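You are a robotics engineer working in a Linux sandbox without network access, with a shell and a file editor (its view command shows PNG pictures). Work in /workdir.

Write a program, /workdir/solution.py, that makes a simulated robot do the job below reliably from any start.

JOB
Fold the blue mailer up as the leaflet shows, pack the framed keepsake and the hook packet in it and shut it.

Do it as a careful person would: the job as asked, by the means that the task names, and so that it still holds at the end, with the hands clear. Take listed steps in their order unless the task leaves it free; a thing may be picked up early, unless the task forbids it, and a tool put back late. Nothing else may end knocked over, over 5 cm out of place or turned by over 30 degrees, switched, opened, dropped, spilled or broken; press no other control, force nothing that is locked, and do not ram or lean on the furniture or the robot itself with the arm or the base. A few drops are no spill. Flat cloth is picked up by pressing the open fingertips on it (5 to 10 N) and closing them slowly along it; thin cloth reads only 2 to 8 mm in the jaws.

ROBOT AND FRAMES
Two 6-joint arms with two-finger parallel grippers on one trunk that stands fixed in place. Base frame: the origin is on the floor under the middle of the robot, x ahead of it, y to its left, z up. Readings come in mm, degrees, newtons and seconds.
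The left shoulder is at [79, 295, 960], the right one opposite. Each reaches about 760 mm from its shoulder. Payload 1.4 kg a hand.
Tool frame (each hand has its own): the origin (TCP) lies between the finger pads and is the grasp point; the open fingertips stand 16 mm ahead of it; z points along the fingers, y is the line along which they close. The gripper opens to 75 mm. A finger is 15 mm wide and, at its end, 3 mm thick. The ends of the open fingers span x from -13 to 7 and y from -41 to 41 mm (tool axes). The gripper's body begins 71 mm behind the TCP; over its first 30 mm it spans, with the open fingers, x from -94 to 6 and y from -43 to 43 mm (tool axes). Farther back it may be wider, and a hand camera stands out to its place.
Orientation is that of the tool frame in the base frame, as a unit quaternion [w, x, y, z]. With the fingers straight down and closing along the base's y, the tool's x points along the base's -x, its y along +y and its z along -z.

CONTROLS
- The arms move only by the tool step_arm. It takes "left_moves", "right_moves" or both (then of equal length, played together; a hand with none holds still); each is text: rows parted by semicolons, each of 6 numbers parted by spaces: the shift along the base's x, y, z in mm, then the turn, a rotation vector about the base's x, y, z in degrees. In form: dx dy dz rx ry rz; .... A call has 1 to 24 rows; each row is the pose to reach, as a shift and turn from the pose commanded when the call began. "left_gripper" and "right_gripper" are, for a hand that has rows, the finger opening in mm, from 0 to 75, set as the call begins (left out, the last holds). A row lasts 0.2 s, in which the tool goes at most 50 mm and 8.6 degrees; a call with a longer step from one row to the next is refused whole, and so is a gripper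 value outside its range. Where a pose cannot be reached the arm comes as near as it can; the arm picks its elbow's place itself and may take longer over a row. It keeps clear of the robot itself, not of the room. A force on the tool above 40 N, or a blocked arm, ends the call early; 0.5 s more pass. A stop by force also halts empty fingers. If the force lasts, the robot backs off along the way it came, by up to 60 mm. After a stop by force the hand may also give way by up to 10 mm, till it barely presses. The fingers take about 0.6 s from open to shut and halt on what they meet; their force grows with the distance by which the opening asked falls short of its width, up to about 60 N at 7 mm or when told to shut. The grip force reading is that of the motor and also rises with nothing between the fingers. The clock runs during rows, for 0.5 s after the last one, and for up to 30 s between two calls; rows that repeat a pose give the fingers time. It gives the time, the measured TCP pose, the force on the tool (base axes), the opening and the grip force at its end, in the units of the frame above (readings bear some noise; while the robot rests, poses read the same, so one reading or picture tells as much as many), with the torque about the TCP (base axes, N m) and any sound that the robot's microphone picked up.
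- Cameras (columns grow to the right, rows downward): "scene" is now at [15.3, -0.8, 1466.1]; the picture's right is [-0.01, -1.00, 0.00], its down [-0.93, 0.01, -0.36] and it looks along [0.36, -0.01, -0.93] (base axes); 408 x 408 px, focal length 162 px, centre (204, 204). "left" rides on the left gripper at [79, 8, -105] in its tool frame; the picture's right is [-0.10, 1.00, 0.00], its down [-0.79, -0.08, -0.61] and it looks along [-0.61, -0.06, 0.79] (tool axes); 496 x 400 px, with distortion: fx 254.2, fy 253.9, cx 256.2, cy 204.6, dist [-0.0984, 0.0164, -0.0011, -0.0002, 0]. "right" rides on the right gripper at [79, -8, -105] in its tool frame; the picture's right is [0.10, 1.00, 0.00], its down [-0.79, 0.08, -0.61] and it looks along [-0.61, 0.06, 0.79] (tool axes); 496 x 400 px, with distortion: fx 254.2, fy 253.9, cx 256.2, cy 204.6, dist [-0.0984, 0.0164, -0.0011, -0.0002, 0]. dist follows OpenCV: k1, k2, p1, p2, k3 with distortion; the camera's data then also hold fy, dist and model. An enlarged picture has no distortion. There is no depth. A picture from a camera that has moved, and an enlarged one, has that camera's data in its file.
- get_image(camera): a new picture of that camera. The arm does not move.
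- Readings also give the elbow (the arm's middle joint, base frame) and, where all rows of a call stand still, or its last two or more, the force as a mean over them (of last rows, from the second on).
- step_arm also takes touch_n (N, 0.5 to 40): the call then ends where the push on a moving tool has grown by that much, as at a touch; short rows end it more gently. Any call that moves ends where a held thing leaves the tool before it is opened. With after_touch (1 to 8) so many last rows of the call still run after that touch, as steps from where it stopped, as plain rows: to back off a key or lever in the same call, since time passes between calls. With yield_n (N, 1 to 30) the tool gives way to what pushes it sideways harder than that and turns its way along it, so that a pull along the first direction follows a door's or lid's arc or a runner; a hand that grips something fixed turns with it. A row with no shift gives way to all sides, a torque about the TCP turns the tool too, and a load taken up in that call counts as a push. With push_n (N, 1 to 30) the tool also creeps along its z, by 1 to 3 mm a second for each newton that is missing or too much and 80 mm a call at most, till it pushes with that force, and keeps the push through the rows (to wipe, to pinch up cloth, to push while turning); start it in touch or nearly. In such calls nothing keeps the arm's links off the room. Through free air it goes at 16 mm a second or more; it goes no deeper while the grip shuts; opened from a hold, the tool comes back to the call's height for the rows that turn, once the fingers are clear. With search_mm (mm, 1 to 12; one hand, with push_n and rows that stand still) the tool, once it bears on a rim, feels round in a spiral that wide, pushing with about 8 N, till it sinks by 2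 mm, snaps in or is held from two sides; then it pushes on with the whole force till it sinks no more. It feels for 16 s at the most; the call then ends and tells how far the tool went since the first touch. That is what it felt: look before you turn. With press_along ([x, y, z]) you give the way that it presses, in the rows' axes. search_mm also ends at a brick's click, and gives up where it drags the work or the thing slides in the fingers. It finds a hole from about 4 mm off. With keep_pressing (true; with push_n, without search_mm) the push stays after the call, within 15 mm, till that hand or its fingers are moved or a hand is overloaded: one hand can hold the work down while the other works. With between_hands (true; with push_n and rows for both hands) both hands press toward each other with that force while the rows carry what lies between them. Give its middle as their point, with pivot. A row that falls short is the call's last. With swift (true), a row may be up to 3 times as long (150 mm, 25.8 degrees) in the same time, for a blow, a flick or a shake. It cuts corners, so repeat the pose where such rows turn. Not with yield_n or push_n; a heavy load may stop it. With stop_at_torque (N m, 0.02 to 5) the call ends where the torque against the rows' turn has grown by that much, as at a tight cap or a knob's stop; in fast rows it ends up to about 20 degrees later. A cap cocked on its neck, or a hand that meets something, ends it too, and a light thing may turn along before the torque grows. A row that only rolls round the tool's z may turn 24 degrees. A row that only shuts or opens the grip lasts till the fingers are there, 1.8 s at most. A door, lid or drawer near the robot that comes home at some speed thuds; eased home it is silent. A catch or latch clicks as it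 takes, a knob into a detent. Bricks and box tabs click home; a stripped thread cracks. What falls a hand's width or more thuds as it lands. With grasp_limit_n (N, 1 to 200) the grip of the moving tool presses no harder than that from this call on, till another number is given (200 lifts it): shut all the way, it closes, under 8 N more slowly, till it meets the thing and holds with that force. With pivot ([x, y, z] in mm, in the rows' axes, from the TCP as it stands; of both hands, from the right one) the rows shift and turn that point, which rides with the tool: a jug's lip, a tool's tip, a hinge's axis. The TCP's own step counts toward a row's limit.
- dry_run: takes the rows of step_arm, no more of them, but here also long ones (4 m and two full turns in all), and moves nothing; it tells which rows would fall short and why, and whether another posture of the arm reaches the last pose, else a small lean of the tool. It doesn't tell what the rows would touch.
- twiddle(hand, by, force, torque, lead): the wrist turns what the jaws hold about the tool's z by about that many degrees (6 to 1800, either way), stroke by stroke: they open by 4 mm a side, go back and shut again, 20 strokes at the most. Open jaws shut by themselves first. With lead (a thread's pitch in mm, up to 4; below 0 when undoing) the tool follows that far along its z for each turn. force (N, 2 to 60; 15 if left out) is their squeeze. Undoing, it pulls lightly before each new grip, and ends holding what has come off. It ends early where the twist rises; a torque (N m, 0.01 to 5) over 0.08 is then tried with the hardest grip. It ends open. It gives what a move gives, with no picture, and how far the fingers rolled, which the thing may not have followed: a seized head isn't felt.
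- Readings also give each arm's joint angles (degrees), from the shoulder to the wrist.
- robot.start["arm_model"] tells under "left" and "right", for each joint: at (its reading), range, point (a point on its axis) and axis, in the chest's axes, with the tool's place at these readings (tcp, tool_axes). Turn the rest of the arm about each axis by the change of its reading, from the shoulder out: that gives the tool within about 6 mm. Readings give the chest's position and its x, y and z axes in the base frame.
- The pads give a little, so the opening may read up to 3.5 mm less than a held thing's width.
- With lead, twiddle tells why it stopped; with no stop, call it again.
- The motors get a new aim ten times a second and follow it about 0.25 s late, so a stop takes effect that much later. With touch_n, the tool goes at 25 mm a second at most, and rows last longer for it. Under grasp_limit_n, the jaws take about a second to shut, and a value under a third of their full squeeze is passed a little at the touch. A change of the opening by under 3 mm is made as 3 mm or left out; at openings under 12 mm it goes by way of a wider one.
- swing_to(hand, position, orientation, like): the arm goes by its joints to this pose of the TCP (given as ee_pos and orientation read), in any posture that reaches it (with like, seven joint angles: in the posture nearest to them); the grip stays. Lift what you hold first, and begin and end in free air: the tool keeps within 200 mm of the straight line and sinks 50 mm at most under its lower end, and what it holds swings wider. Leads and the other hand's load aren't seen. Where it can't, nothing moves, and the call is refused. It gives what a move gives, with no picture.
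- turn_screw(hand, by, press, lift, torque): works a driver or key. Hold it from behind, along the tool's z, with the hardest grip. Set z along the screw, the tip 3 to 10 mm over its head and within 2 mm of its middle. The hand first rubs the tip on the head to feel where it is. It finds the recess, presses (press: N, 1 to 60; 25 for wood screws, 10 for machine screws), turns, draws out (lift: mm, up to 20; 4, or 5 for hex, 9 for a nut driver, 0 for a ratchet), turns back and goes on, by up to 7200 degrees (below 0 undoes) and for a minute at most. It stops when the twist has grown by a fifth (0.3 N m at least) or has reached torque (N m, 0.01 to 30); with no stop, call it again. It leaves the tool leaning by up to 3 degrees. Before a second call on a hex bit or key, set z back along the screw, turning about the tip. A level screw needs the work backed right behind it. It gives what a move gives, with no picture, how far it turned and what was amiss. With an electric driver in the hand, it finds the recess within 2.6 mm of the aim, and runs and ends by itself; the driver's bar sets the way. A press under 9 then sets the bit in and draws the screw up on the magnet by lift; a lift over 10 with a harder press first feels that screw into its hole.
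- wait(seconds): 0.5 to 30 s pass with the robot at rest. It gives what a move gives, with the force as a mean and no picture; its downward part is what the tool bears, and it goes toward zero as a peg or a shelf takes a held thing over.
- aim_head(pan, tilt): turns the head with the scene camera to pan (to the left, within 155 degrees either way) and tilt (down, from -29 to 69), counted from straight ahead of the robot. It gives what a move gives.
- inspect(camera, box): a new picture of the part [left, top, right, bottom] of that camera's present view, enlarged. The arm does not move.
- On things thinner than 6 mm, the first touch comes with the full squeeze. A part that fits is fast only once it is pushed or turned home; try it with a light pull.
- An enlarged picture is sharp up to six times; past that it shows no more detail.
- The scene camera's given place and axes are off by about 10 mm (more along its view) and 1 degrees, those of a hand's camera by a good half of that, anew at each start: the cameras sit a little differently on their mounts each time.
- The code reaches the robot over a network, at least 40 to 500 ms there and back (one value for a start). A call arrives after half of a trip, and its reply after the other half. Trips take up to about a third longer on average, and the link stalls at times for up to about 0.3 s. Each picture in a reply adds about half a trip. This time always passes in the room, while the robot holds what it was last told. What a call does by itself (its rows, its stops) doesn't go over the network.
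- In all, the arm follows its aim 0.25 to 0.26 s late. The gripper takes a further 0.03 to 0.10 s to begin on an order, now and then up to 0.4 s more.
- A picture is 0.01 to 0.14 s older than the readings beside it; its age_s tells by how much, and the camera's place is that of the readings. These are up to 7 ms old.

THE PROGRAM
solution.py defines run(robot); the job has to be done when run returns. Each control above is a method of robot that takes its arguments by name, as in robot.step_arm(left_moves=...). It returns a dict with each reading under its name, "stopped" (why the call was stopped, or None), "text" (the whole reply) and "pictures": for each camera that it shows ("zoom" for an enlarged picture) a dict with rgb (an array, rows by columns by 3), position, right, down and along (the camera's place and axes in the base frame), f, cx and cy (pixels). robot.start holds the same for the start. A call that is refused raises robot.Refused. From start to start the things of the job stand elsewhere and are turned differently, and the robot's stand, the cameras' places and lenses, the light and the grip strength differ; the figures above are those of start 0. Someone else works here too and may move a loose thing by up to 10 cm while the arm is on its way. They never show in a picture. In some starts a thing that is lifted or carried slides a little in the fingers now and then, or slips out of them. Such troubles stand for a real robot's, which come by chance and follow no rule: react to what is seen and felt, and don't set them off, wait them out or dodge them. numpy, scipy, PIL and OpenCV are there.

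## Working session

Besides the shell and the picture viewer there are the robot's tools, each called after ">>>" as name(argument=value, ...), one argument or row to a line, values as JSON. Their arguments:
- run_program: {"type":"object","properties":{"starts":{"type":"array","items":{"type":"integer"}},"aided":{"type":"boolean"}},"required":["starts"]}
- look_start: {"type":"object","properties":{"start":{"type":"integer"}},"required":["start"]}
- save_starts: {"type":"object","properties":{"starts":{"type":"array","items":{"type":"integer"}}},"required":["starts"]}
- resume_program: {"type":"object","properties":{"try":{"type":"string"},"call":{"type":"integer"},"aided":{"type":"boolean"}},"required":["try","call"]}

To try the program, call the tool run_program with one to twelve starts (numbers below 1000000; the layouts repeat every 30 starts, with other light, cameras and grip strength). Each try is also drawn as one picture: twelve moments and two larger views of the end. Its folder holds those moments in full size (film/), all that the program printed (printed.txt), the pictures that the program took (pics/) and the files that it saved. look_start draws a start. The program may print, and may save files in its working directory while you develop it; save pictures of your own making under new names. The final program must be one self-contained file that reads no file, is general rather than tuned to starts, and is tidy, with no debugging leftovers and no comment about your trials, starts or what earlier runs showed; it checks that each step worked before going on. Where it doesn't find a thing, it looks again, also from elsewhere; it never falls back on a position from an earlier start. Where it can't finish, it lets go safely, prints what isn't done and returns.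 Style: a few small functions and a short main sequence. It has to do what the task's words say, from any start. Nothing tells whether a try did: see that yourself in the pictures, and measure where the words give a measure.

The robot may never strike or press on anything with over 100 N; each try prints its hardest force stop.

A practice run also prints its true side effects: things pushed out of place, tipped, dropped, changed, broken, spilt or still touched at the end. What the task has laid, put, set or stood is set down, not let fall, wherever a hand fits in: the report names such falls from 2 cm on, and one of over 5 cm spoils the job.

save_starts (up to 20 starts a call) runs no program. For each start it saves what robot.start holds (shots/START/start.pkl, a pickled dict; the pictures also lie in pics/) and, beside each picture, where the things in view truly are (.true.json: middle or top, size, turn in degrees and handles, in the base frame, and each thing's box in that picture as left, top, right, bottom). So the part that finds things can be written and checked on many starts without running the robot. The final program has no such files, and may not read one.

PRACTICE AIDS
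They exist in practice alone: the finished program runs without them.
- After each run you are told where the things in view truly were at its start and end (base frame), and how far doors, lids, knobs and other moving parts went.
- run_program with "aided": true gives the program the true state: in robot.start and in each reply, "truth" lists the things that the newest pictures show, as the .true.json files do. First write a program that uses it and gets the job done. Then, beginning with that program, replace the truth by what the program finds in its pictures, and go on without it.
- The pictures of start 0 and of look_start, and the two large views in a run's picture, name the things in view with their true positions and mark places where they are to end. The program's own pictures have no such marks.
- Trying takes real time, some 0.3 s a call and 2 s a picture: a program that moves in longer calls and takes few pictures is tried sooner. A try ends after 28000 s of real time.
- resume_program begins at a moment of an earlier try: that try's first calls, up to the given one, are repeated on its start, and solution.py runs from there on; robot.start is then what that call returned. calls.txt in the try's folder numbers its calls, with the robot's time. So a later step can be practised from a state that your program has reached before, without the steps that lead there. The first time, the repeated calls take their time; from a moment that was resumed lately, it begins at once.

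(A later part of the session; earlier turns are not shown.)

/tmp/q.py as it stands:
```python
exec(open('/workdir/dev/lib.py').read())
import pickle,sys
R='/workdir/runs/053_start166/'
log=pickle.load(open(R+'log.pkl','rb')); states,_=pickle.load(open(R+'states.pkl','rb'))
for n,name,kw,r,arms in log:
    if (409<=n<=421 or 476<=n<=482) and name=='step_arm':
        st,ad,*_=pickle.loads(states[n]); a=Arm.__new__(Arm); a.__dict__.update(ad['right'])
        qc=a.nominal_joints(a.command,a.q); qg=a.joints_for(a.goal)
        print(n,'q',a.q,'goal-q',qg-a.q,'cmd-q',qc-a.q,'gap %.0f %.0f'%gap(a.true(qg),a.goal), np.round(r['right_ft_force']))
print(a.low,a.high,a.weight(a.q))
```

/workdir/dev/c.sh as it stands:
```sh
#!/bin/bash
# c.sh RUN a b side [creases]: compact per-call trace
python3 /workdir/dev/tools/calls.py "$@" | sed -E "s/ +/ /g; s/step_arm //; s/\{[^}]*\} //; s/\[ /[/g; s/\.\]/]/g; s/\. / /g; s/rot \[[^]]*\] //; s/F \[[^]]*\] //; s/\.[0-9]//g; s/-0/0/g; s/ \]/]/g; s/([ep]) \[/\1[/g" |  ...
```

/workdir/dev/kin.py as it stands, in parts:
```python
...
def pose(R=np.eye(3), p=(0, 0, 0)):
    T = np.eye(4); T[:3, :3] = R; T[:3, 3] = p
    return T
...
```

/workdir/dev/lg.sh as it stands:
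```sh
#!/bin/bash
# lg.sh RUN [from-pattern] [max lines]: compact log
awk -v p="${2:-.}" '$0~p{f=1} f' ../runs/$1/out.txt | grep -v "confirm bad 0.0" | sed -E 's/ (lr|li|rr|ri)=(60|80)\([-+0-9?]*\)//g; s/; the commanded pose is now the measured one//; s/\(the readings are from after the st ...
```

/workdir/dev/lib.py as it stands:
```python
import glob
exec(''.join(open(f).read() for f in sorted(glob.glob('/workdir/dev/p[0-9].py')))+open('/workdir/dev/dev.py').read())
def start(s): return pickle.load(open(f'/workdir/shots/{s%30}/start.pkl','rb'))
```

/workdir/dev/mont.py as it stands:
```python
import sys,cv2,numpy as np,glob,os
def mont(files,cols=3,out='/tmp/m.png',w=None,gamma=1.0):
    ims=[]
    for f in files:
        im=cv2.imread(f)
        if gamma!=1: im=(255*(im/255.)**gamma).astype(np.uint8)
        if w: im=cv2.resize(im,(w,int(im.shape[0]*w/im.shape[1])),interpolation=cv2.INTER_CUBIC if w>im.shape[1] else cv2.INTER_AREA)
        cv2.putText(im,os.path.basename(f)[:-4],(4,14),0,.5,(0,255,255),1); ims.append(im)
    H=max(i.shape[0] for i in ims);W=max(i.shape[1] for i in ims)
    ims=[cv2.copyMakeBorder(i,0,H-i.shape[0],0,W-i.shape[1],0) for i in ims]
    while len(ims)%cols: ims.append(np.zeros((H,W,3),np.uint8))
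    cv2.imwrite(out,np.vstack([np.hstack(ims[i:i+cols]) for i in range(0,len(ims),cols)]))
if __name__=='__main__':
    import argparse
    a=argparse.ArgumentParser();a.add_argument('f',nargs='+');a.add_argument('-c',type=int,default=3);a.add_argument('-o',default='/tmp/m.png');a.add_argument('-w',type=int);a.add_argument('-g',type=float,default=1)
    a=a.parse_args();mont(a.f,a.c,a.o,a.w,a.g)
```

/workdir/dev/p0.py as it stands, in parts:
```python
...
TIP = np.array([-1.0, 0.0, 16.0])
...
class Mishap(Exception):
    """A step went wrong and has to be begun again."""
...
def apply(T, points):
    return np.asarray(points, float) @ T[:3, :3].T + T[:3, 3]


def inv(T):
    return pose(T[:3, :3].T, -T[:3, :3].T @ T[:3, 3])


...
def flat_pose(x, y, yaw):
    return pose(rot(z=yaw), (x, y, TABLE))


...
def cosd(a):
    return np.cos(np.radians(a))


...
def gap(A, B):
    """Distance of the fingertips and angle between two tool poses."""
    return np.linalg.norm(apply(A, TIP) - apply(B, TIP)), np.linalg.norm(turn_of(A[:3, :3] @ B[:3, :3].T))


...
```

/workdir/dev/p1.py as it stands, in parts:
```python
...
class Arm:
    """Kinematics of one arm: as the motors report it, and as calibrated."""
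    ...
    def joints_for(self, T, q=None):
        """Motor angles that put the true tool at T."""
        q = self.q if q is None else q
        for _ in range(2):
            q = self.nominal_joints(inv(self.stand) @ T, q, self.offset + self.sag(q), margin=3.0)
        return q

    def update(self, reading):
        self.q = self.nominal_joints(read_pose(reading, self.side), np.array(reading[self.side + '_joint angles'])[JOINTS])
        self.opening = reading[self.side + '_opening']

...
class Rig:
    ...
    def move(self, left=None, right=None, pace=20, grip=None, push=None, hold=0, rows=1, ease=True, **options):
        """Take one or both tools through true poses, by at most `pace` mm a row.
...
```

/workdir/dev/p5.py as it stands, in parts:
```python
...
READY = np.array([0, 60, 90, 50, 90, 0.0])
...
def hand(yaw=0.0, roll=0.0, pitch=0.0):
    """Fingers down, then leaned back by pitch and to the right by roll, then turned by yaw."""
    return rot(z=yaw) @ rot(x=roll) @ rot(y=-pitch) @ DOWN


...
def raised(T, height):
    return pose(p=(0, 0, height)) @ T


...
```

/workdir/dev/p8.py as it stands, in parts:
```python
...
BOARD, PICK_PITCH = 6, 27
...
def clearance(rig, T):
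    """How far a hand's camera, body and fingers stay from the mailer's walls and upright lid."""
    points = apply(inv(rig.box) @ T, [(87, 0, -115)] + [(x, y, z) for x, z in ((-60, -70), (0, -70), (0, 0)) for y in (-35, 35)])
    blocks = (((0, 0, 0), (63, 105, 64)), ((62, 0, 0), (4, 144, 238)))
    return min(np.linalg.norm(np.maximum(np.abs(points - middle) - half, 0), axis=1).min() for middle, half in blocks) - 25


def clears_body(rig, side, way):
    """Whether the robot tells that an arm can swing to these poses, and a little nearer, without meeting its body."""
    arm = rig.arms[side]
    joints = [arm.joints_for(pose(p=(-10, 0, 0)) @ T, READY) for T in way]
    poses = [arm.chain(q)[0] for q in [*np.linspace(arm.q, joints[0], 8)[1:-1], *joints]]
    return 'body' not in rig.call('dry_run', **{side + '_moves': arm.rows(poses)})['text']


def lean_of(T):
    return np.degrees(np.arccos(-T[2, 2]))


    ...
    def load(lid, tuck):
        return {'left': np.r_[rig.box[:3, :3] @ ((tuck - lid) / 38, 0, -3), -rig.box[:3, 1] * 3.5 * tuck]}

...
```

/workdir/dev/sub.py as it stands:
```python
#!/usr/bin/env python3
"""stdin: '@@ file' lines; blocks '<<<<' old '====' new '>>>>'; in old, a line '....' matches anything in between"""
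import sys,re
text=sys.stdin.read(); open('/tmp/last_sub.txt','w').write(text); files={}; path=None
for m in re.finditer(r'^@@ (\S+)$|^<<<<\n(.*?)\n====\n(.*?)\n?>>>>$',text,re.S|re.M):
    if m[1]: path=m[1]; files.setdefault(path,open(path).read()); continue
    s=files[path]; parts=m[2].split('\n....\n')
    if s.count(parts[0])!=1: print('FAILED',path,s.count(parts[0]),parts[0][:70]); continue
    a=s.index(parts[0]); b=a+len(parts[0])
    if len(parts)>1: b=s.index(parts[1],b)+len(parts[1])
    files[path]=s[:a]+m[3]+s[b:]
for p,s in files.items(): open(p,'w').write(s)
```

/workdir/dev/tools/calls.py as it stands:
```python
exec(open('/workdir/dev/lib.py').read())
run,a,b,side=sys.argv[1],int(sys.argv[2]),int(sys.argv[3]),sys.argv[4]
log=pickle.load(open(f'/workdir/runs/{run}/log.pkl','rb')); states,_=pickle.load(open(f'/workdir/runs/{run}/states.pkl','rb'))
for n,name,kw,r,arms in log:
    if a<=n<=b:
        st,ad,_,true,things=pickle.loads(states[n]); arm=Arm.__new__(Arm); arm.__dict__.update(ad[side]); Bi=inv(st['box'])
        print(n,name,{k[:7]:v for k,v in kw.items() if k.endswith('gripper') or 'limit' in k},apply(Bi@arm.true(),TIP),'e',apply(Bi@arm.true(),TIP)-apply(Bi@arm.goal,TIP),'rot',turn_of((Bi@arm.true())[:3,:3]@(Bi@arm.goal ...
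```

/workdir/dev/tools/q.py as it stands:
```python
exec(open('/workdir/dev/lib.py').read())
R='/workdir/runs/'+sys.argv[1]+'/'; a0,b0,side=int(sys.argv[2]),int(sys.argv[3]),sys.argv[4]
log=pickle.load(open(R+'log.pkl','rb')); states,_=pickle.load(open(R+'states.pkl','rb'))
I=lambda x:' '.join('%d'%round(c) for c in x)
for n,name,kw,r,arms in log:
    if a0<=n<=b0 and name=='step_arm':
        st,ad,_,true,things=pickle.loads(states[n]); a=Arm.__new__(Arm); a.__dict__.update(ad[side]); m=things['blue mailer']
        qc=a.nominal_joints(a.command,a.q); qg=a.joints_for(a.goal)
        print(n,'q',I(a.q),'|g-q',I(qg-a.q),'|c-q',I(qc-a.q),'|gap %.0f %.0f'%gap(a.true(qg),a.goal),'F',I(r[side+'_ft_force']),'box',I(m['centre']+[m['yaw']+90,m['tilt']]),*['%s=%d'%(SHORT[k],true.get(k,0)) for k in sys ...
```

```bash
cd /workdir/dev; cat p8.py; ./lg.sh 062_start234 "packing" 32
```

```text
# ---------------------------------------------------------------- packing

GOODS = {'framed keepsake': (88, 58, 17), 'hook packet': (70, 44, 17)}
BOARD, PICK_PITCH = 6, 27


def good_mask(view, name):
    """1 where a view has the colours of one of the goods; and where it has those of their wooden board."""
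    red, blue, _ = tints(view)
    yellow = blue < np.minimum(-0.38, -2.2 * red - 0.08)
    mask = yellow if name == 'hook packet' else (blue > 0.08) & (red > -0.33)
    mask = cv2.morphologyEx(mask.astype(np.uint8), cv2.MORPH_OPEN, np.ones((3, 3)))
    closed = cv2.morphologyEx(mask, cv2.MORPH_CLOSE, np.ones((5, 5)))
    holes = ndimage.label(closed == 0)[0]
    small = np.bincount(holes.ravel())[holes] < 0.03 * mask.size
    return (closed | small).astype(np.float32), ((red > 0.06) & (blue < -0.06) & ~yellow).astype(np.float32)


def find_good(view, name, low, high, hidden=0):
    """Pose of the underside of one of the goods, its length along x, sought between two corners; or None."""
    size, (mask, wood), low = np.array(GOODS[name]), good_mask(view, name), np.subtract(low, 70)
    above = view.from_above((2 * mask - 1) * (1 - hidden), low, np.add(high, 70) - low, 0.5, TABLE + 13)
    grid, best = np.moveaxis(np.mgrid[-70:70:2, -70:70:2], 0, 2), (0.4, None)
    for yaw in range(0, 180, 6):
        outside = (np.abs(grid @ rot(z=yaw)[:2, :2]) - size[:2] / 2).max(2)
        inner, ring = outside < 0, (outside > 8) & (outside < 18)
        pattern = np.float32(inner / inner.sum() - ring / ring.sum()) / 2
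        _, score, _, (column, row) = cv2.minMaxLoc(cv2.matchTemplate(above, pattern, cv2.TM_CCORR))
        if score > best[0]:
            best = (score, np.array([*(low + 70 + 2 * np.array([row, column])), yaw]))
    if best[1] is None:
        return None

    def outline(place, height, margin=0, levels=(0, size[2])):
        corners = np.array(np.meshgrid(*[(-half - margin, half + margin) for half in size[:2] / 2], levels)).reshape(3, -1).T
        pixels = view.project(apply(raised(flat_pose(*place), height), corners))
        hull = cv2.convexHull(np.round(pixels * 16).astype(np.int32))
        return cv2.fillConvexPoly(np.zeros(mask.shape, np.uint8), hull, 255, cv2.LINE_AA, 4) / np.float32(255)

    around = outline(best[1], 3, 22) - outline(best[1], 3, 6)
    height = BOARD * ((wood * around).sum() > 0.25 * around.sum())

    def cost(place):
        """The top has to have the colours; the sides, which lie in shade, may have them."""
        return ((0.4 * outline(place, height, levels=size[2:]) * (1 - mask) - outline(place, height) * mask) * (1 - hidden)).sum()

    fit = minimize(cost, best[1], method='Nelder-Mead',
                   options={'initial_simplex': best[1] + np.vstack([(0, 0, 0), 5 * np.eye(3)]), 'xatol': 0.3, 'fatol': 5})
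    return raised(flat_pose(*fit.x), height)


def locate(rig, name):
    """Find one of the goods with the scene camera: first anywhere in reach, then in a close view."""
    for low, high in (((rig.edge, -470), (720, 260)), ((rig.edge, -620), (850, 550))):
        view = head_view(rig, [(*low, TABLE), (*high, TABLE), (low[0], high[1], TABLE)])
        found = find_good(view, name, low, high, arm_mask(rig, view))
        if found is not None:
            view = head_view(rig, found[:3, 3], 170)
            found = find_good(view, name, found[:2, 3] - 25, found[:2, 3] + 25, arm_mask(rig, view))
        if found is not None:
            return found
    return None


def is_packed(rig, found):
    return found is not None and (np.abs(place_of(inv(rig.box) @ found)[:2]) < (48, 84)).all()


def clearance(rig, T):
    """How far a hand's camera, body and fingers stay from the mailer's walls and upright lid."""
    points = apply(inv(rig.box) @ T, [(87, 0, -115)] + [(x, y, z) for x, z in ((-60, -70), (0, -70), (0, 0)) for y in (-35, 35)])
    blocks = (((0, 0, 0), (63, 105, 64)), ((62, 0, 0), (4, 144, 238)))
    return min(np.linalg.norm(np.maximum(np.abs(points - middle) - half, 0), axis=1).min() for middle, half in blocks) - 25


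def clears_body(rig, side, way):
    """Whether the robot tells that an arm can swing to these poses, and a little nearer, without meeting its body."""
    arm = rig.arms[side]
    joints = [arm.joints_for(pose(p=(-10, 0, 0)) @ T, READY) for T in way]
    poses = [arm.chain(q)[0] for q in [*np.linspace(arm.q, joints[0], 8)[1:-1], *joints]]
    return 'body' not in rig.call('dry_run', **{side + '_moves': arm.rows(poses)})['text']


def lean_of(T):
    return np.degrees(np.arccos(-T[2, 2]))


def grasp_pose(rig, found):
    """The right hand's pose for taking a thing across its width, from the end that suits the arm and clears the mailer."""
    def cost(T):
        arm = rig.arms['right']
        q = arm.joints_for(T, READY)
        near_limits = -min(np.minimum(q - arm.low, arm.high - q)[3:].min(), 40)
        in_the_way = clearance(rig, T) < 20 or apply(T, (87, 0, -115))[0] < 185
        return 10 * sum(gap(arm.true(q), T)) + near_limits + 150 * in_the_way - 6 * lean_of(T)

    poses = [found @ pose(R, (-(7 + 0.4 * less) * cosd(yaw), 0, 6) - R @ TIP)
             for yaw in (0, 180) for less in (0, 7, 14) for R in [hand(yaw, 0, PICK_PITCH - less)]]
    poses.sort(key=lambda T: cost(T) + cost(raised(T, 50)))
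    return next((T for T in poses if clears_body(rig, 'right', [raised(T, 110), raised(T, 40), T])), poses[0])


def pick(rig, name, found):
    """Hover over one of the goods until the hand's camera shows it between the fingers, then take it."""
    rig.move(grip={'right': 75}, grasp_limit_n=200)
    grasp = grasp_pose(rig, found)
    come(rig, 'right', raised(grasp, 110))
    for _ in range(3):
        rig.move(right=raised(grasp, 34))
        rig.settle('right', within=2)
        view = hand_view(rig, 'right')
        now = find_good(view, name, found[:2, 3] - 30, found[:2, 3] + 30)
        if now is None:
            break
        u, v, turn = place_of(inv(found) @ now)
        turn = (turn + 90) % 180 - 90
        if abs(turn) > 25:
            break
        step = found @ pose(rot(z=turn), (u, v, now[2, 3] - found[2, 3])) @ inv(found)
        found, grasp = step @ found, step @ grasp
        if abs(u) < 15 and abs(v) < 8 and abs(turn) < 7:
            rig.move(right=[raised(grasp, 22), grasp], pace=10, hold=1)
            rig.move(grip={'right': 0}, grasp_limit_n=20, hold=7)
            if -7 < rig.arms['right'].opening - GOODS[name][1] < 7:
                rig.taken_at = grasp
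                return
            rig.move(grip={'right': 75}, grasp_limit_n=200, hold=3)
            break
    raise Mishap(f'the {name} is no longer where it was')


def put_in(rig, name, found, slot):
    """Carry one of the goods low over the table, lift it over the side wall and set it down at a slot (u, v, height)."""
    def go(way, **options):
        rig.move(right=way, carrying=True, **options)
        if arm.opening < 15:
            rig.taken_at = None
            raise Mishap(f'the {name} slipped out of the fingers')

    def at(u, v, height, yaw=0):
        return tool(rig, (u - shy, v, height + 6), hand(yaw, 0, pitch))

    def round_by(v):
        corners = np.array([start, (start[0], min(start[1], v), *start[2:]), (-12, v, 38, 0), (-12, -190, 38, 0)])
        return [at(*(a + t * (b - a))) for a, b in zip(corners, corners[1:]) if (a != b).any() for t in np.linspace(0.125, 1, 8)]

    arm = rig.arms['right']
    pick(rig, name, found)
    pitch = lean_of(arm.goal)
    shy = 1.3 * (PICK_PITCH - pitch)   # a steeper hand has to stay farther from the upright lid
    go(raised(arm.goal, 4))
    held = inv(rig.box) @ arm.goal
    start = np.r_[apply(held, TIP)[:2] + (shy, 0), 38, place_of(held @ pose(DOWN))[2]]
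    go(at(*start))
    go(min(map(round_by, range(-190, -360, -20)), key=lambda way: sum(max(0, 22 - clearance(rig, T)) for T in way)))
    try:
        confirm(rig)
    except Mishap:
        look(rig, {}, hands_away=False)
        if (np.abs(place_of(rig.box) - (410, 100, 0)) > (75, 160, 14)).any():
            raise
    go([at(-12, -175, 84), at(-8, slot[1], 84), at(*slot[:2], 62), at(*slot[:2], slot[2] + 16)])
    rig.settle('right', within=2)
    go(at(*slot[:2], slot[2] - 2), pace=6, hold=1)
    rig.move(grip={'right': min(arm.opening + 11, 75)}, grasp_limit_n=200, hold=2)
    rig.taken_at = None
    rig.move(right=[at(*slot[:2], slot[2] + 30), at(-12, slot[1], 95), aside(rig, 'right')])


def free_slot(rig, name, others):
    """Where to set one of the goods in the mailer: beside those that are in it, or else on top of them."""
    for v in (32, -32) if name == 'framed keepsake' else (-39, 39):
        for other, found in others.items():
            u0, v0, turn = place_of(inv(rig.box) @ found)
            if abs(v - v0) < np.abs((sind(turn), cosd(turn))) @ GOODS[other][:2] / 2 + GOODS[name][1] / 2 + 9:
                break
        else:
            return 0, v, CARD
    return np.clip(u0, -8, 4), np.clip(v0, -32, 32), CARD + GOODS[other][2]


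# ---------------------------------------------------------------- shutting

SPRING = 3.2   # N mm per degree of the lid's and the tuck flap's creases


def fold_wing(rig, side):
    """Sweep a wing round with one finger, the lid giving way a little, and squeeze it toward the lid."""
    def at(before, beyond, opening=66):
        """One finger so far before the lid's face and beyond its edge; the other one stays behind the lid."""
        place = on_panel(rig, 'lid', (188, s * (92 + beyond), before))
        return tool(rig, place, hand(-90 * s, 0, 62), (-8, -s * opening / 2, 16))

    s, rest, holder = SIDES[side], rig.angles[f'{side} wing'], rig.arms[OTHER[side]]
    rig.move(grip={side: 66}, grasp_limit_n=200)
    grab_front(rig, holder.side, 25)
    look(rig, {}, hands_away=False)
    come(rig, side, raised(at(-24, 130), 30))
    rig.move(**{side: at(-24, 36)})
    rig.settle(side, within=2)
    crease = apply(rig.box, on_panel(rig, 'lid', (188, s * 92, 0)))
    in_hand = apply(inv(holder.true()), crease)
    for angle, give in ((8, 14), (13, 19), (23, 21), (46, 17), (60, 13), (74, 9), (86, 4), (98, 1), (114, 0), (130, 0)):
        load, dragged = np.clip((angle - rest) / 13, 0, 1), np.clip(apply(holder.true(), in_hand) - crease, -12, 12) * (1.25, 1, 0)
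        force = rig.box[:3, :3] @ (-cosd(angle), -s * sind(angle), 0) * load * (0.6 + angle / 50)
        T = pose(p=dragged) @ at(41 * sind(angle) + give * load, 36 * cosd(angle) - 4 * sind(angle))
        rig.move(pace=10, rows=2, ease=False, push={side: force}, **{side: T})
    for opening, beyond in ((38, -30), (26, -33), (14 if rest < 80 else 12.5, -35)):
        rig.move(grip={side: opening}, pace=10, rows=3, **{side: at(opening - CARD / 2, beyond, opening)})
    rig.call('wait', seconds=10)
    rig.move(grip={side: 70}, hold=2, **{side: at(62, -10, 70)})
    rig.move(**{side: [at(62, 60, 70), raised(at(40, 130), 30)]})
    let_go_front(rig, holder.side)


def hold_rim(rig):
    """Pin the mailer by the top of its right wall."""
    on_rim = tool(rig, (-12, -100, 64), hand(0, 30, 22))
    come(rig, 'right')
    rig.move(right=[raised(on_rim, 60), raised(on_rim, 10)], grip={'right': 0}, grasp_limit_n=200)
    rig.settle('right')
    confirm(rig)
    rig.move(right=on_rim, pace=5, push={'right': (0, 0, -4)})
    rig.move(right=on_rim, push={'right': (0, 0, -9)})


def crease_tuck(rig, peak=110):
    """Pinch the tuck flap and bend it over until its crease keeps a set."""
    def at(lid, tuck, out=0):
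        along = np.array([cosd(50), sind(50), 0])
        R = np.array([np.cross((0, 0, 1), along), (0, 0, -1), -along]).T
        return panel_frames(rig.box, {**rig.angles, 'lid': lid, 'tuck': tuck})['tuck'] @ pose(R, (272, 15, 0) + out * along)

    def load(lid, tuck):
        return {'left': np.r_[rig.box[:3, :3] @ ((tuck - lid) / 38, 0, -3), -rig.box[:3, 1] * 3.5 * tuck]}

    lid, tuck, leftward = rig.angles['lid'], rig.angles['tuck'], pose(p=rig.box[:3, 1] * 90)
    rig.move(grip={'left': 60}, grasp_limit_n=200)
    come(rig, 'left', leftward @ at(lid, tuck, 70))
    hold_rim(rig)
    rig.move(left=[at(lid, tuck, 60), at(lid, tuck)])
    rig.settle('left', within=2)
    pinch(rig, 'left')
    for stage in ((0, 35), (-5, 70), (-14, 96), (-21, peak)):
        if stage[1] > tuck:
            rig.move(left=at(*stage), push=load(*stage), pace=12)
    rig.call('wait', seconds=10)
    rig.move(left=[at(-8, 92), at(8, 70)])
    rig.move(grip={'left': 45}, hold=2)
    rig.move(left=[at(8, 70, 70), leftward @ at(8, 70, 70)])
    stand_back(rig, 'right')


def shut_lid(rig):
    """Push the lid over by its tuck flap, squeeze the flap in behind the front wall, then press the lid home."""
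    def inward(angle):
        return rig.box[:3, :3] @ (-cosd(angle), 0, -sind(angle))

    def at(tip, lean, finger):
        return tool(rig, tip, rot(y=-lean) @ hand(-90, 0, 15), CORNER + (0, finger, 0))

    def on_lid(lid):
        return on_panel(rig, 'lid', (242.5 - far, 5, -CARD / 2), lid=lid)

    def moment(angle, rest):
        return SPRING * min(angle - rest, 0.34 * angle + 8.6)

    def astride(lid, tuck, opening=None):
        """One fingertip on the flap and, unless an opening is given, the other on the lid; neither has to slide."""
        lid, tuck = max(lid, first), max(tuck, rest)
        tip = on_panel(rig, 'tuck', (242.5 + near, 5, -CARD / 2), lid=lid, tuck=tuck)
        across, on_tuck = on_lid(lid) - tip, moment(tuck, rest) / near
        lower = inward(lid + tuck - 90) / (120 * sind(tuck)) if opening else inward(lid) / (120 - far)
        force = on_tuck * inward(lid + tuck) + (moment(lid, first) - on_tuck * (near + 120 * cosd(tuck))) * lower
        opening = opening or np.linalg.norm(across)
        return at(tip, max(np.degrees(np.arctan2(across[2], across[0])), -3), -opening / 2), opening, force

    def press(lid, opening, lean, force):
        return at(on_lid(lid), lean, opening / 2), opening, force * inward(lid)

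    if rig.box[0, 3] < rig.edge + 55:
        raise GiveUp('shutting the lid, with the mailer too near the edge of the table')
    rest, first, near, far = rig.angles['tuck'], rig.angles['lid'], 32, 36
    tucked = first > 70
    start, opening, _ = press(first, 75, 0, 0) if tucked else astride(first, rest, 56)
    rig.move(grip={'left': opening}, grasp_limit_n=200)
    come(rig, 'left', pose(p=rig.box[:3, :3] @ (-60, 110, 55)) @ start)
    hold_rim(rig)
    rig.move(left=[pose(p=rig.box[:3, :3] @ (-40, 40, 50)) @ start, raised(start, 30), raised(start, 9)])
    rig.settle('left', within=2)
    if not tucked:
        lowering = [astride(*stage, 56) for stage in ((0, 82), (11, 85), (22, 88), (32, 90), (42, 92), (50, 94))]
        squeezing = [astride(*stage) for stage in ((52, 98), (54, 107), (56, 115), (61, 116), (67, 116), (73, 114))]
        rig.force_through('left', lowering + squeezing, most=4, pace=8)
        rig.force_through('left', [press(76, 48, 28, 4), press(79, 58, 16, 4), press(83, 75, 6, 4)], most=0, pace=8)
    rig.force_through('left', [press(88, 75, 2, 6), press(92, 75, 0, 9), press(94, 75, 0, 13)], most=0, pace=8)
    rig.call('wait', seconds=15)
    stand_back(rig, 'left')
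    stand_back(rig, 'right')
    rig.call('wait', seconds=10)


def lid_is_shut(rig):
    """From above a lid that is ajar looks shut, so see it from the side with the left hand's camera."""
    if rig.angles['lid'] < 25:
        return False
    come(rig, 'left', tool(rig, (0, 195, 135), hand(-90, 0, 56)))
    rig.call('wait', seconds=0.5)
    view = hand_view(rig, 'left')
    fingers = np.zeros(view.rgb.shape[:2], np.uint8)
    fingers[int(view.project(apply(rig.arms['left'].true(), (7, 38, 16)))[1]) - 6:] = 1
    rig.angles = fit_mailer(view, fingers, rig.box, rig.angles, {'lid': (20, 93)})[1]
    park(rig, 'left')
    return rig.angles['lid'] > 86
== packing the goods 433
#434 head keepsake [287.5 -228.1 32.2] z746 true [283.0, -235.0, 754.0] 30
#435 head keepsake [287.5 -228.9 32.] z746 true [283.0, -235.0, 754.0] 30
#436 head packet [381.4 -181.7 113.6] z746 true [377.0, -189.0, 754.0] 111
#437 head packet [380.7 -181.2 113.1] z746 true [377.0, -189.0, 754.0] 111
#446 hand keepsake [285. -231. 31.3] z746 true [283.0, -235.0, 754.0] 30
Trying again: the framed keepsake is no longer where it was
#453 look bad 0.000 at [398 95 1] moved [0.1 0. -0.] err [4.2 0.7 0.6] | L=0(+0)
== packing the goods 453
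#454 head keepsake [284.2 -220.9 32.3] z746 true [280.0, -228.0, 754.0] 31
#455 head keepsake [283.9 -221.8 32.4] z746 true [280.0, -228.0, 754.0] 31
#456 head packet [381.4 -180.7 111.9] z746 true [377.0, -187.0, 754.0] 111
#457 head packet [380.5 -180.2 112.7] z746 true [377.0, -187.0, 754.0] 111
#466 hand keepsake [281.4 -224. 31.6] z746 true [280.0, -228.0, 754.0] 31
Trying again: the framed keepsake is no longer where it was
#473 look bad 0.000 at [398 95 1] moved [-0. -0. 0.] err [4.2 0.7 0.6] | L=0(+0?)
== packing the goods 473
#474 head keepsake [282.4 -215.6 33.3] z746 true [278.0, -223.0, 754.0] 32
#475 head keepsake [282.5 -216.6 33.9] z746 true [278.0, -223.0, 754.0] 32
#476 head packet [380.9 -179.2 113.] z746 true [377.0, -186.0, 754.0] 111
#477 head packet [380.2 -179. 112.8] z746 true [377.0, -186.0, 754.0] 111
#486 hand keepsake [280.3 -218.6 32.9] z746 true [278.0, -223.0, 754.0] 32
Trying again: the framed keepsake is no longer where it was
#493 look bad 0.000 at [398 95 1] moved [0. 0. 0.] err [4.2 0.7 0.6] | L=0(+0)
== packing the goods 493
#494 head keepsake [275.7 -206.3 33.9] z746 true [272.0, -213.0, 754.0] 32
#495 head keepsake [275.9 -207.4 33.9] z746 true [272.0, -213.0, 754.0] 32
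#496 head packet [380.4 -178. 112.8] z746 true [376.0, -185.0, 754.0] 111
#497 head packet [379.9 -177.8 112.4] z746 true [376.0, -185.0, 754.0] 111
#508 hand keepsake [273.9 -209.3 33.3] z746 true [272.0, -213.0, 754.0] 32
Trying again: the framed keepsake is no longer where it was
#515 look bad 0.000 at [398 95 1] moved [0. -0.1 0.] err [4.2 0.7 0.6] | L=0(+0?)
```

```bash
cd /workdir/dev; cat > /tmp/a.py <<'EOF'
exec(open('/workdir/dev/lib.py').read())
d='062_start234'
log=pickle.load(open('/workdir/runs/'+d+'/log.pkl','rb')); states,_=pickle.load(open('/workdir/runs/'+d+'/states.pkl','rb'))
for n,name,kw,r,arms in log:
    if 438<=n<=451 or 465<=n<=468:
        if name=='dry_run': print(n,r['text'][:200]); continue
        if 'left_opening' not in r: continue
        st,ad,_,true,things=pickle.loads(states[n]); x=Arm.__new__(Arm); x.__dict__.update(ad['right'])
        k=things['framed keepsake']; K=flat_pose(*k['centre'][:2],k['yaw']-90)
        T=inv(K)@x.true(); G=inv(K)@x.goal
        print(n,name,'tip',apply(T,TIP),'goal',apply(G,TIP),'z',T[:3,2]*10,'y',T[:3,1]*10,'o',r['right_opening'],'q',x.q,'F',r['right_ft_force'],k['centre'],k['yaw'])
print(x.low,x.high,x.offset)
EOF
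python3 /tmp/a.py | sed -E 's/ +/ /g; s/\[ /[/g'; python3 mont.py ../runs/062_start234/g435.png ../runs/062_start234/g446.png -c 2 -w 450
```

```text
438 step_arm tip [-130.3 -228.8 174.8] goal [-130.2 -229.1 173.4] z [0.8 -1.1 -9.9] y [7. 7.1 -0.2] o 74.8 q [-40. 9.9 104.8 60.3 89.9 -20.3] F [0.0, 0.6, -2.5] [283.0, -235.0, 754.0] 120.0
439 right hand would fall short: row 9 (row 9: the arm would meet the robot's body; short by 40.0 mm and 0.0 degrees; no clear posture reaches the last pose from here; it does with the tool turned by [-13
440 right hand would fall short: row 9 (row 9: the arm would meet the robot's body; short by 23.0 mm and 0.0 degrees; no clear posture reaches the last pose from here; it does with the tool turned by [-7.
441 right hand would fall short: row 9 (row 9: the arm would meet the robot's body; short by 5.0 mm and 0.0 degrees; no clear posture reaches the last pose from here; it does with the tool turned by [-14.
442 every row is in reach
443 step_arm tip [13.3 4.2 122.4] goal [13.9 3.1 122. ] z [-2.5 3.1 -9.2] y [5.9 -7. -4. ] o 74.8 q [0.7 17.2 114.4 73.3 82.3 113.6] F [-0.6, -1.4, 2.1] [283.0, -235.0, 754.0] 120.0
444 step_arm tip [13.5 3.7 46.1] goal [14. 3.3 46. ] z [-2.6 3.1 -9.1] y [5.7 -7.2 -4. ] o 74.8 q [0.8 27.2 121.2 56.7 82.3 115.4] F [-0.8, -0.5, 2.0] [283.0, -235.0, 754.0] 120.0
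445 wait tip [13.6 3.7 46.1] goal [14. 3.3 46. ] z [-2.6 3.1 -9.1] y [5.7 -7.2 -4. ] o 74.8 q [0.8 27.2 121.2 56.7 82.3 115.4] F [0.3, -0.7, 2.4] [283.0, -235.0, 754.0] 120.0
447 step_arm tip [14.5 2.7 38.7] goal [10.3 1.8 12. ] z [-2.2 3.5 -9.1] y [5.6 -7.1 -4.2] o 74.2 q [-0.9 28.8 122.1 54.2 79.9 113.8] F [-0.6, -4.5, 23.2] [283.0, -234.0, 754.0] 120.0
448 step_arm tip [25.9 -12.1 29.1] goal [10.9 -3.2 12. ] z [-1.9 3.2 -9.3] y [5.7 -7.4 -3.7] o 28.8 q [-0.8 29.8 121.8 50.5 80.9 115. ] F [0.5, -3.6, 15.3] [280.0, -230.0, 754.0] 120.0
449 step_arm tip [14.2 2.4 39.4] goal [10.3 -4.2 12. ] z [-2.2 3.9 -8.9] y [5.4 -7.2 -4.5] o 73.9 q [-0.6 29.5 121.7 55.3 78.6 114.1] F [1.9, -4.1, 21.1] [280.0, -229.0, 754.0] 121.0
450 step_arm tip [14.1 2. 39.4] goal [9.8 -5.1 12. ] z [-2.2 3.9 -8.9] y [5.4 -7.1 -4.4] o 73.9 q [-0.6 29.5 121.8 55.1 78.4 114.1] F [1.1, -3.8, 22.1] [280.0, -228.0, 754.0] 121.0
451 step_arm tip [30.7 -5.7 116.8] goal [30.2 -5. 116.2] z [-2.7 3.2 -9.1] y [5.6 -7.1 -4.2] o 74.6 q [2.1 22.1 109.4 74.4 81.9 115.3] F [-0.2, -0.1, -3.1] [280.0, -228.0, 754.0] 121.0
465 wait tip [13.8 3.8 45.5] goal [13.5 3.5 46. ] z [-2.6 3.3 -9.1] y [5.6 -7.1 -4.2] o 74.6 q [2. 27.6 121.2 56.8 81.4 115.4] F [-0.4, -0.5, 2.4] [280.0, -228.0, 754.0] 121.0
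467 step_arm tip [14.3 2.4 39.3] goal [9.7 1.9 12. ] z [-2.3 3.8 -9. ] y [5.6 -7. -4.4] o 73.9 q [0.1 29.4 121.7 55. 78.9 113.4] F [-0.8, -5.0, 24.1] [280.0, -227.0, 754.0] 121.0
468 step_arm tip [25.9 -11.6 29. ] goal [9.6 -0.3 12. ] z [-1.9 3.3 -9.3] y [5.6 -7.4 -3.7] o 27.7 q [0.1 30. 121.7 50.6 80.3 115. ] F [2.3, -5.3, 17.2] [279.0, -225.0, 754.0] 121.0
[-148. -88. 2. -88. 2. -118.] [173. 118. 175. 88. 178. 118.] [0.9 -0.8 0.8 -2.2 -1.7 -4.1]
```

View /tmp/m.png

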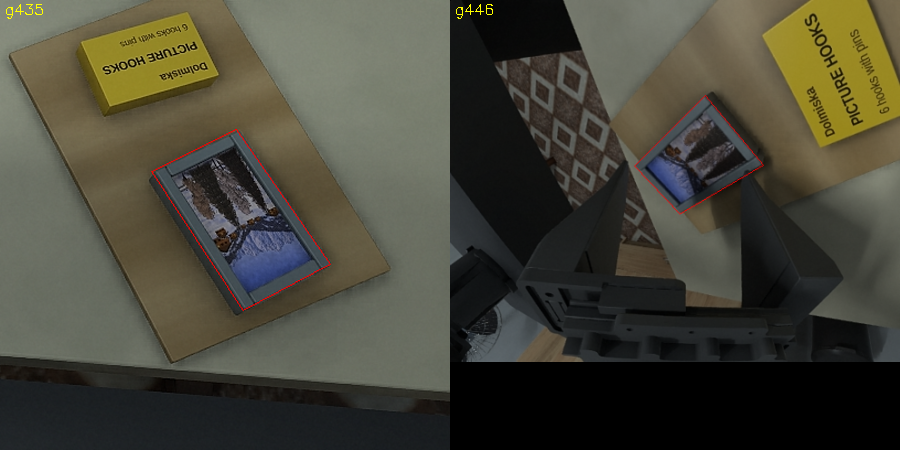

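```bash
cd /workdir/dev; ./sub.py <<'EOF'
@@ p8.py
<<<<
    def cost(T):
        arm = rig.arms['right']
....
def pick(rig, name, found):
====
    def miss(T):
        return sum(gap(arm.true(arm.joints_for(T, READY)), T))

    def cost(T):
        q = arm.joints_for(T, READY)
        near_limits = -min(np.minimum(q - arm.low, arm.high - q)[3:].min(), 40)
        in_the_way = clearance(rig, T) < 20 or apply(T, (87, 0, -115))[0] < 185
        return 10 * miss(T) + near_limits + 150 * in_the_way - 6 * lean_of(T)

    arm = rig.arms['right']
    poses = [found @ pose(R, (-(7 + 0.4 * less) * cosd(yaw), 0, 6) - R @ TIP)
             for yaw in (0, 180) for less in (0, 7, 14) for R in [hand(yaw, 0, PICK_PITCH - less)]]
    least = min(map(miss, poses))
    poses = sorted((T for T in poses if miss(T) < least + 10), key=lambda T: cost(T) + cost(raised(T, 50)))
    return next((T for T in poses if clears_body(rig, 'right', [raised(T, 110), raised(T, 40), T])), min(poses, key=lean_of))


def pick(rig, name, found):
>>>>
<<<<
            rig.move(grip={'right': 0}, grasp_limit_n=20, hold=7)
====
            if (rig.arms['right'].true() - grasp)[2, 3] > 9:
                raise Mishap(f'the fingers did not get down beside the {name}')
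            rig.move(grip={'right': 0}, grasp_limit_n=20, hold=7)
>>>>
EOF
grep -h "gripped" ../runs/05[34]*/out.txt ../runs/062*/out.txt | grep -oE "e\[[^]]*\]" | sed -E 's/e\[ *//; s/\]//' | awk '{printf "%s ", $3}'; echo; cat e41.py e42.py e43.py | head -30
```

```text
1.1 -1. 1.4 0.1 -0.4 0.2 0.1 0.3 -0.6 1.5 9.1 -1.8 -0.2 0.9 0.3 -1.7 0.8 1.1 1.7 2.3 0.3 0.8 1.5 -0.1 0.8 1.2 3.5 -1. 0.9 0.8 1.5 0.6 -1. 1.1 0.4 1.5 1.6 2. 10.5 -2. -0.6 1.7 -0.6 0.3 2.1 0.4 0.4 0.5 0.6 0.8 0.1 0.4 9.4 -2.3 1.5 2.9 1. 2.4 -0. -0.5 -0. -0.8 -0.1 0.4 
def fix(rig):
    for side in SIDES: rig.angles.update({f'{side} {name}': angle for name, angle in LOCKED.items()})
def main(robot):
    rig=restore(robot,'042_start71',363); fix(rig)
    pack(rig); Dev.trace=('left','right'); close(rig); show(rig)
def main(robot):
    rig=restore(robot,'043_start71',527); Dev.trace=('left',)
    rig.box=rig.box@pose(p=(SHIFT,0,0)); hr=hold_rim
    globals()['confirm']=lambda rig:None
    shut_lid(rig); Dev.trace=(); look(rig,{'lid': (-10, 92), 'tuck': (50, 95)}, {'lid': 90, 'tuck': 90},{'lid': 48, 'tuck': 70}); print(lid_is_shut(rig)); show(rig)
def main(robot):
    rig=restore(robot,RUN,CALL)
    for side in ('right','left'):
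        Dev.trace=(side,); fold_wing(rig,side); Dev.trace=()
        look(rig,creases('lid','tuck',f'{side} wing'),{f'{side} wing':93})
    show(rig)
```

```bash
cd /workdir/dev; sed -i "s/true() - grasp)\[2, 3\] > 9:/true() - grasp)[2, 3] > 16:/" p8.py; grep "gripped" ../runs/05[34]*/out.txt ../runs/062*/out.txt | grep -E "e\[[^]]* (9\.[0-9]|10\.5)\]" | sed -E 's/ +/ /g; s/.*runs.//' | cut -c1-200; ./lg.sh 062_start226 packing 22; ./lg.sh 062_start217 "front wall" 12;  ./lg.sh 062_start218 "back wall" 14
```

```text
053_start166/out.txt:#479 gripped | d(-2 -1 0) | r [ 210.4 -227.6 21.1] e[0.7 0.2 9.1] F[-2 -1 4] o59
054_start196/out.txt:#406 gripped | d(-2 0 0) | r [ 212. -218.8 22.5] e[-0. 0.4 10.5] F[ 0 -1 4] o59
062_start226/out.txt:#394 gripped | d(-2 0 0) | r [ 231. -244.7 21.4] e[-0.9 -1.8 9.4] F[-1 0 5] o59
== packing the goods 375
#376 head keepsake [602.9 -118. 110.5] z746 true [601.0, -134.0, 754.0] 109
#377 head keepsake [604.5 -118.5 110.8] z746 true [601.0, -134.0, 754.0] 109
#378 head packet [636.9 -220.1 11.7] z746 true [629.0, -235.0, 754.0] 10
#379 head packet [636.4 -219.7 12.] z746 true [629.0, -235.0, 754.0] 10
#388 hand keepsake [635.6 -163.6 108.3] z746 true [621.0, -156.0, 754.0] 109
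#392 hand keepsake [632. -163.1 109.3] z746 true [621.0, -156.0, 754.0] 109
#394 gripped | d(-2 0 0) | r [231. -244.7 21.4] e[-0.9 -1.8 9.4] F[-1 0 5] o59
#410 look bad 0.001 at [399 88 0] moved [0. -0.1 -0.] err [1.6 -0.2 0.3] | L=0(+0?)
== packing the goods 410
#411 head keepsake [397.2 120.4 -2.1] z740 true [392.0, 110.0, 751.0] 175
#412 head keepsake [400.5 119.9 -2.9] z740 true [392.0, 110.0, 751.0] 175
#413 head packet [637.1 -220. 11.8] z746 true [629.0, -235.0, 754.0] 10
#414 head packet [636.6 -219.8 11.7] z746 true [629.0, -235.0, 754.0] 10
#422 hand packet [635.7 -221.4 11.3] z746 true [629.0, -235.0, 754.0] 10
#424 gripped | d(-2 0 0) | r [229.5 -307.4 9.7] e[-1.9 1.6 -2.3] F[-7 -1 1] o43
#438 look bad 0.002 at [400 88 0] moved [0.1 0. -0.] err [1.7 -0.1 0.2] | L=0(+0?)
== packing the goods 438
#439 head keepsake [396.6 120.6 -2.8] z740 true [392.0, 110.0, 751.0] 175
#440 head keepsake [399.7 119.7 -2.9] z740 true [392.0, 110.0, 751.0] 175
#441 head packet [407.4 48.6 1.] z740 true [405.0, 39.0, 751.0] 0
#442 head packet [407.9 49. 0.9] z740 true [405.0, 39.0, 751.0] 0
== raising the front wall 66
#82 look bad 0.000 at [391 91 -7] moved [0.2 0.3 -0.2] err [0.3 -0.7 -0.2] | F=16(-1)
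== raising the front wall 82
Trying again: the left hand was held up
#102 look bad 0.000 at [396 94 -10] moved [4.5 4.5 -3.] err [-0. 0.6 -0.2] | F=21(+0)
position [396.1 94.5 -9.8] -> [381. 92. 0.] edge 257
#113 look bad 0.000 at [389 95 -4] moved [7.9 3. -3.5] err [0.3 -0.6 0.1] | 
== raising the front wall 113
#134 held | F=147 lfe=-28 rfe=-28 | l [-1. 40.7 30.8] e[2.6 0.2 3.] F[-2 2 15] o40 p[2 -1 -9] | r [29.4 -67.8 -5.2] e[-5.2 -9. -10.1] F[-1 -3 29] o30 p[0 0 -25]
#141 look bad 0.004 at [390 95 -4] moved [1.2 0.2 -0.5] err [0.4 -0.4 -0.5] | F=87(+0) lfe=0(+12) rfe=0(+12?)
#141 look bad 0.004 at [390 95 -4] moved [1.1 0.1 -0.5] err [0.4 -0.5 -0.5] | F=87(+0) lfe=0(+12) rfe=0(+12?)
#141 look bad 0.004 at [390 95 -4] moved [1.1 0.1 -0.5] err [0.4 -0.6 -0.4] | F=87(+0) lfe=0(+12) rfe=0(+12?)
== raising the back wall 134
#142 pinch 2.5 | d(3 2 0) | l [-63.8 39. 42.6] e[-0.2 -0.6 0.7] F[-3 0 0] o2
Trying again: the right hand did not get hold of the card
#159 look bad 0.000 at [430 221 -1] moved [3.8 1.3 -0.3] err [0.2 -1.5 -0.8] | F=86(+0) B=1(+1) L=-1(-2?) lfe=-12(+0) lbe=0(-2) rfe=-12(+1) rbe=-2(-2?)
== raising the back wall 159
#165 pinch 2.5 | d(2 1 0) | l [-64.3 39.2 43.7] e[-0. -0.3 1.9] F[-4 0 0] o2
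#174 pinch 2.1 | d(1 5 -9) tilt 13 z 34 F=83 B=3 lo=6 lr=3 li=2? rbe=16 | r [76.9 -122.1 59.] e[-1.1 -1.1 -10.7] F[7 2 0] o2
#185 held | d(6 8 -1) tilt 21 z 23 B=144 lfe=-10 lo=5? lr=1? rfe=-9 rbe=-16 ro=3 | r [26.4 -106.5 57.9] e[-1.6 9.6 20.1] F[-1 -3 9] o2 p[0 0 -2]
#191 look bad 0.000 at [434 224 -11] moved [4.1 3.4 -9.4] err [-0.1 -2.2 -0.2] | F=82(-1) B=78(+1) L=0(-1) lfe=-10(+0) lbe=-7(+0) rfe=-9(+1) rbe=-6(+0?)
position [434.3 224.1 -10.5] -> [424. 224. 0.] edge 340
#197 pinch 2.5 | d(5 2 0) B=77 lbe=-7 lo=0 rbe=-6 ro=0 | l [-63.7 40.3 42.1] e[3.3 1.1 1.5] F[-5 0 2] o2
#202 look bad 0.000 at [428 223 0] moved [4.5 -0.7 -0.4] err [0.5 -2. -0.1] | 
== raising the back wall 202
#210 pinch 2.5 | d(0 2 0) tilt 1 z 1 | l [-68.2 39.6 41.5] e[-1. 0.1 -0.] F[-5 1 2] o2
```

```bash
cd /workdir/dev; python3 tools/q.py 062_start222 166 176 left front | cut -c1-220; grep STOP ../runs/062_start222/out.txt | cut -c1-200; python3 tools/q.py 062_start218 83 86 left front | cut -c1-220; ./lg.sh 062_start218 "back wall 202" 8;  ./c.sh 062_start217 90 98 left front
```

```text
167 q 4 21 137 14 65 -87 |g-q 0 1 -1 0 0 0 |c-q 0 2 0 -1 0 -1 |gap 0 0 F -2 0 6 box 441 199 742 -2 0 F=10
168 q 4 21 137 15 66 -88 |g-q 0 0 -1 0 -1 1 |c-q 0 4 2 5 3 1 |gap 0 0 F 1 -1 14 box 441 199 742 -2 0 F=10
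169 q 4 22 135 17 66 -87 |g-q 0 -1 0 -2 -1 1 |c-q 0 5 3 3 3 2 |gap 0 0 F -4 -1 23 box 440 199 742 -2 0 F=12
170 q 4 56 82 76 65 -88 |g-q 0 -1 0 -1 -1 1 |c-q 0 6 1 -14 2 -1 |gap 0 0 F -3 0 22 box 440 199 742 -2 0 F=53
171 q 4 61 73 83 65 -84 |g-q 0 2 -3 2 -1 -1 |c-q 0 9 -2 -14 2 -3 |gap 0 5 F 3 0 6 box 454 204 741 3 0 F=55
174 q 3 63 69 82 64 -85 |g-q 0 1 0 3 0 -1 |c-q 0 4 -1 -1 0 -2 |gap 0 5 F -12 -1 12 box 478 200 755 2 13 F=12
175 q 3 62 70 83 64 -85 |g-q 0 1 0 2 0 -1 |c-q 0 1 1 -1 2 -2 |gap 0 5 F 3 -1 7 box 479 200 755 2 12 F=12
176 q 3 61 71 83 64 -85 |g-q 0 1 0 2 0 0 |c-q 0 1 1 -1 2 -2 |gap 0 5 F 6 -1 6 box 479 200 754 2 12 F=12
   STOP 171 stopped in row 4 (left hand): the force on the tool passed its limit at 58 N (the readings are from after the stop); the commanded pose is now the measured one
   STOP 373 stopped in row 6 (right hand): the held thing left the tool; the commanded pose is now the measured one
83 q 2 24 134 18 65 -85 |g-q 0 0 0 0 -1 0 |c-q 0 5 2 3 3 1 |gap 0 0 F -5 2 24 box 443 215 741 2 0 F=0
84 q 0 57 80 79 64 -87 |g-q 0 -1 0 -1 -1 0 |c-q 0 6 1 -15 3 -2 |gap 0 0 F -2 -1 24 box 444 215 742 2 0 F=43
85 q 0 63 72 87 63 -86 |g-q 0 -1 0 -2 -2 3 |c-q -1 6 1 -18 2 1 |gap 0 7 F -2 -1 24 box 444 215 741 2 0 F=47
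86 q 0 62 72 86 63 -83 |g-q 0 0 0 -1 -1 -1 |c-q -1 -1 -1 -6 -1 -1 |gap 0 7 F 0 0 2 box 445 215 742 3 0 F=23
== raising the back wall 202
#210 pinch 2.5 | d(0 2 0) tilt 1 z 1 | l [-68.2 39.6 41.5] e[-1. 0.1 -0.] F[-5 1 2] o2
#218 pinch 1.9 | d(1 5 0) tilt 13 z 34 F=78 B=81 lo=6 lr=3 rbe=-1 | r [66.6 -103. 97.2] e[-2.1 -1.1 -0.2] F[-10 -5 0] o2
#225 held | d(1 6 5) tilt 19 z 21 F=80 B=144 rbe=-15 ro=4 rw=-8 | r [25.7 -106.2 58.7] e[-2.3 10. 20.8] F[-1 -2 9] o2 p[0 0 -2]
#231 look bad 0.000 at [429 223 0] moved [0.6 -0.5 0.5] err [1.2 -1.5 -0.5] | F=79(-1) B=86(+1) L=0(-1) lfe=-9(+0) lbe=-7(+0) rfe=-9(+1) rbe=-5(+0?)
== folding the right ears in 231
#243 held | B=76 lo=0 rbe=156 ro=0 rw=2 | l [-21.1 42.7 -1.8] e[-12.2 2.4 -7.2] F[-2 0 28] o0 p[0 0 -25] | r [38.2 -64. 21.] e[3.6 1.8 4.6] F[-5 -7 4] o0 p[1 1 0]
#250 held | F=83 rfe=143 rbe=93 | l [-21. 42.7 -1.9] e[-12.1 2.4 -7.3] F[-2 0 29] o0 p[0 0 -25] | r [-41. -67.2 19.3] e[-4.3 -1.4 -0.4] F[-6 -7 2] o0 p[-1 1 0]
90 [-92 40 46] e[0 0 0] p[0 0 0] o70 ;91 [-90 40 10] e[-8 0 1] p[0 0 0] o70 ;92 [-77 39 24] e[-11 0 -1] p[1 0 1] o70 ;93 [-69 41 33] e[-20 0 -4] p[2 0 1] o70 ;94 [-55 42 44] e[-25 2 -4] p[4 0 0] o70 ;95 [-57 43 44] e[-2 0 0] p[0 0 0] o70 ;96 [-58 42 44] e[-2 0 0] p[0 0 0] o70 ;97 [-53 43 44] e[1 0 0] p[0 0 0] o75 ;98 [-52 72 117] e[0 0 -1] p[0 0 0] o75 ;
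```

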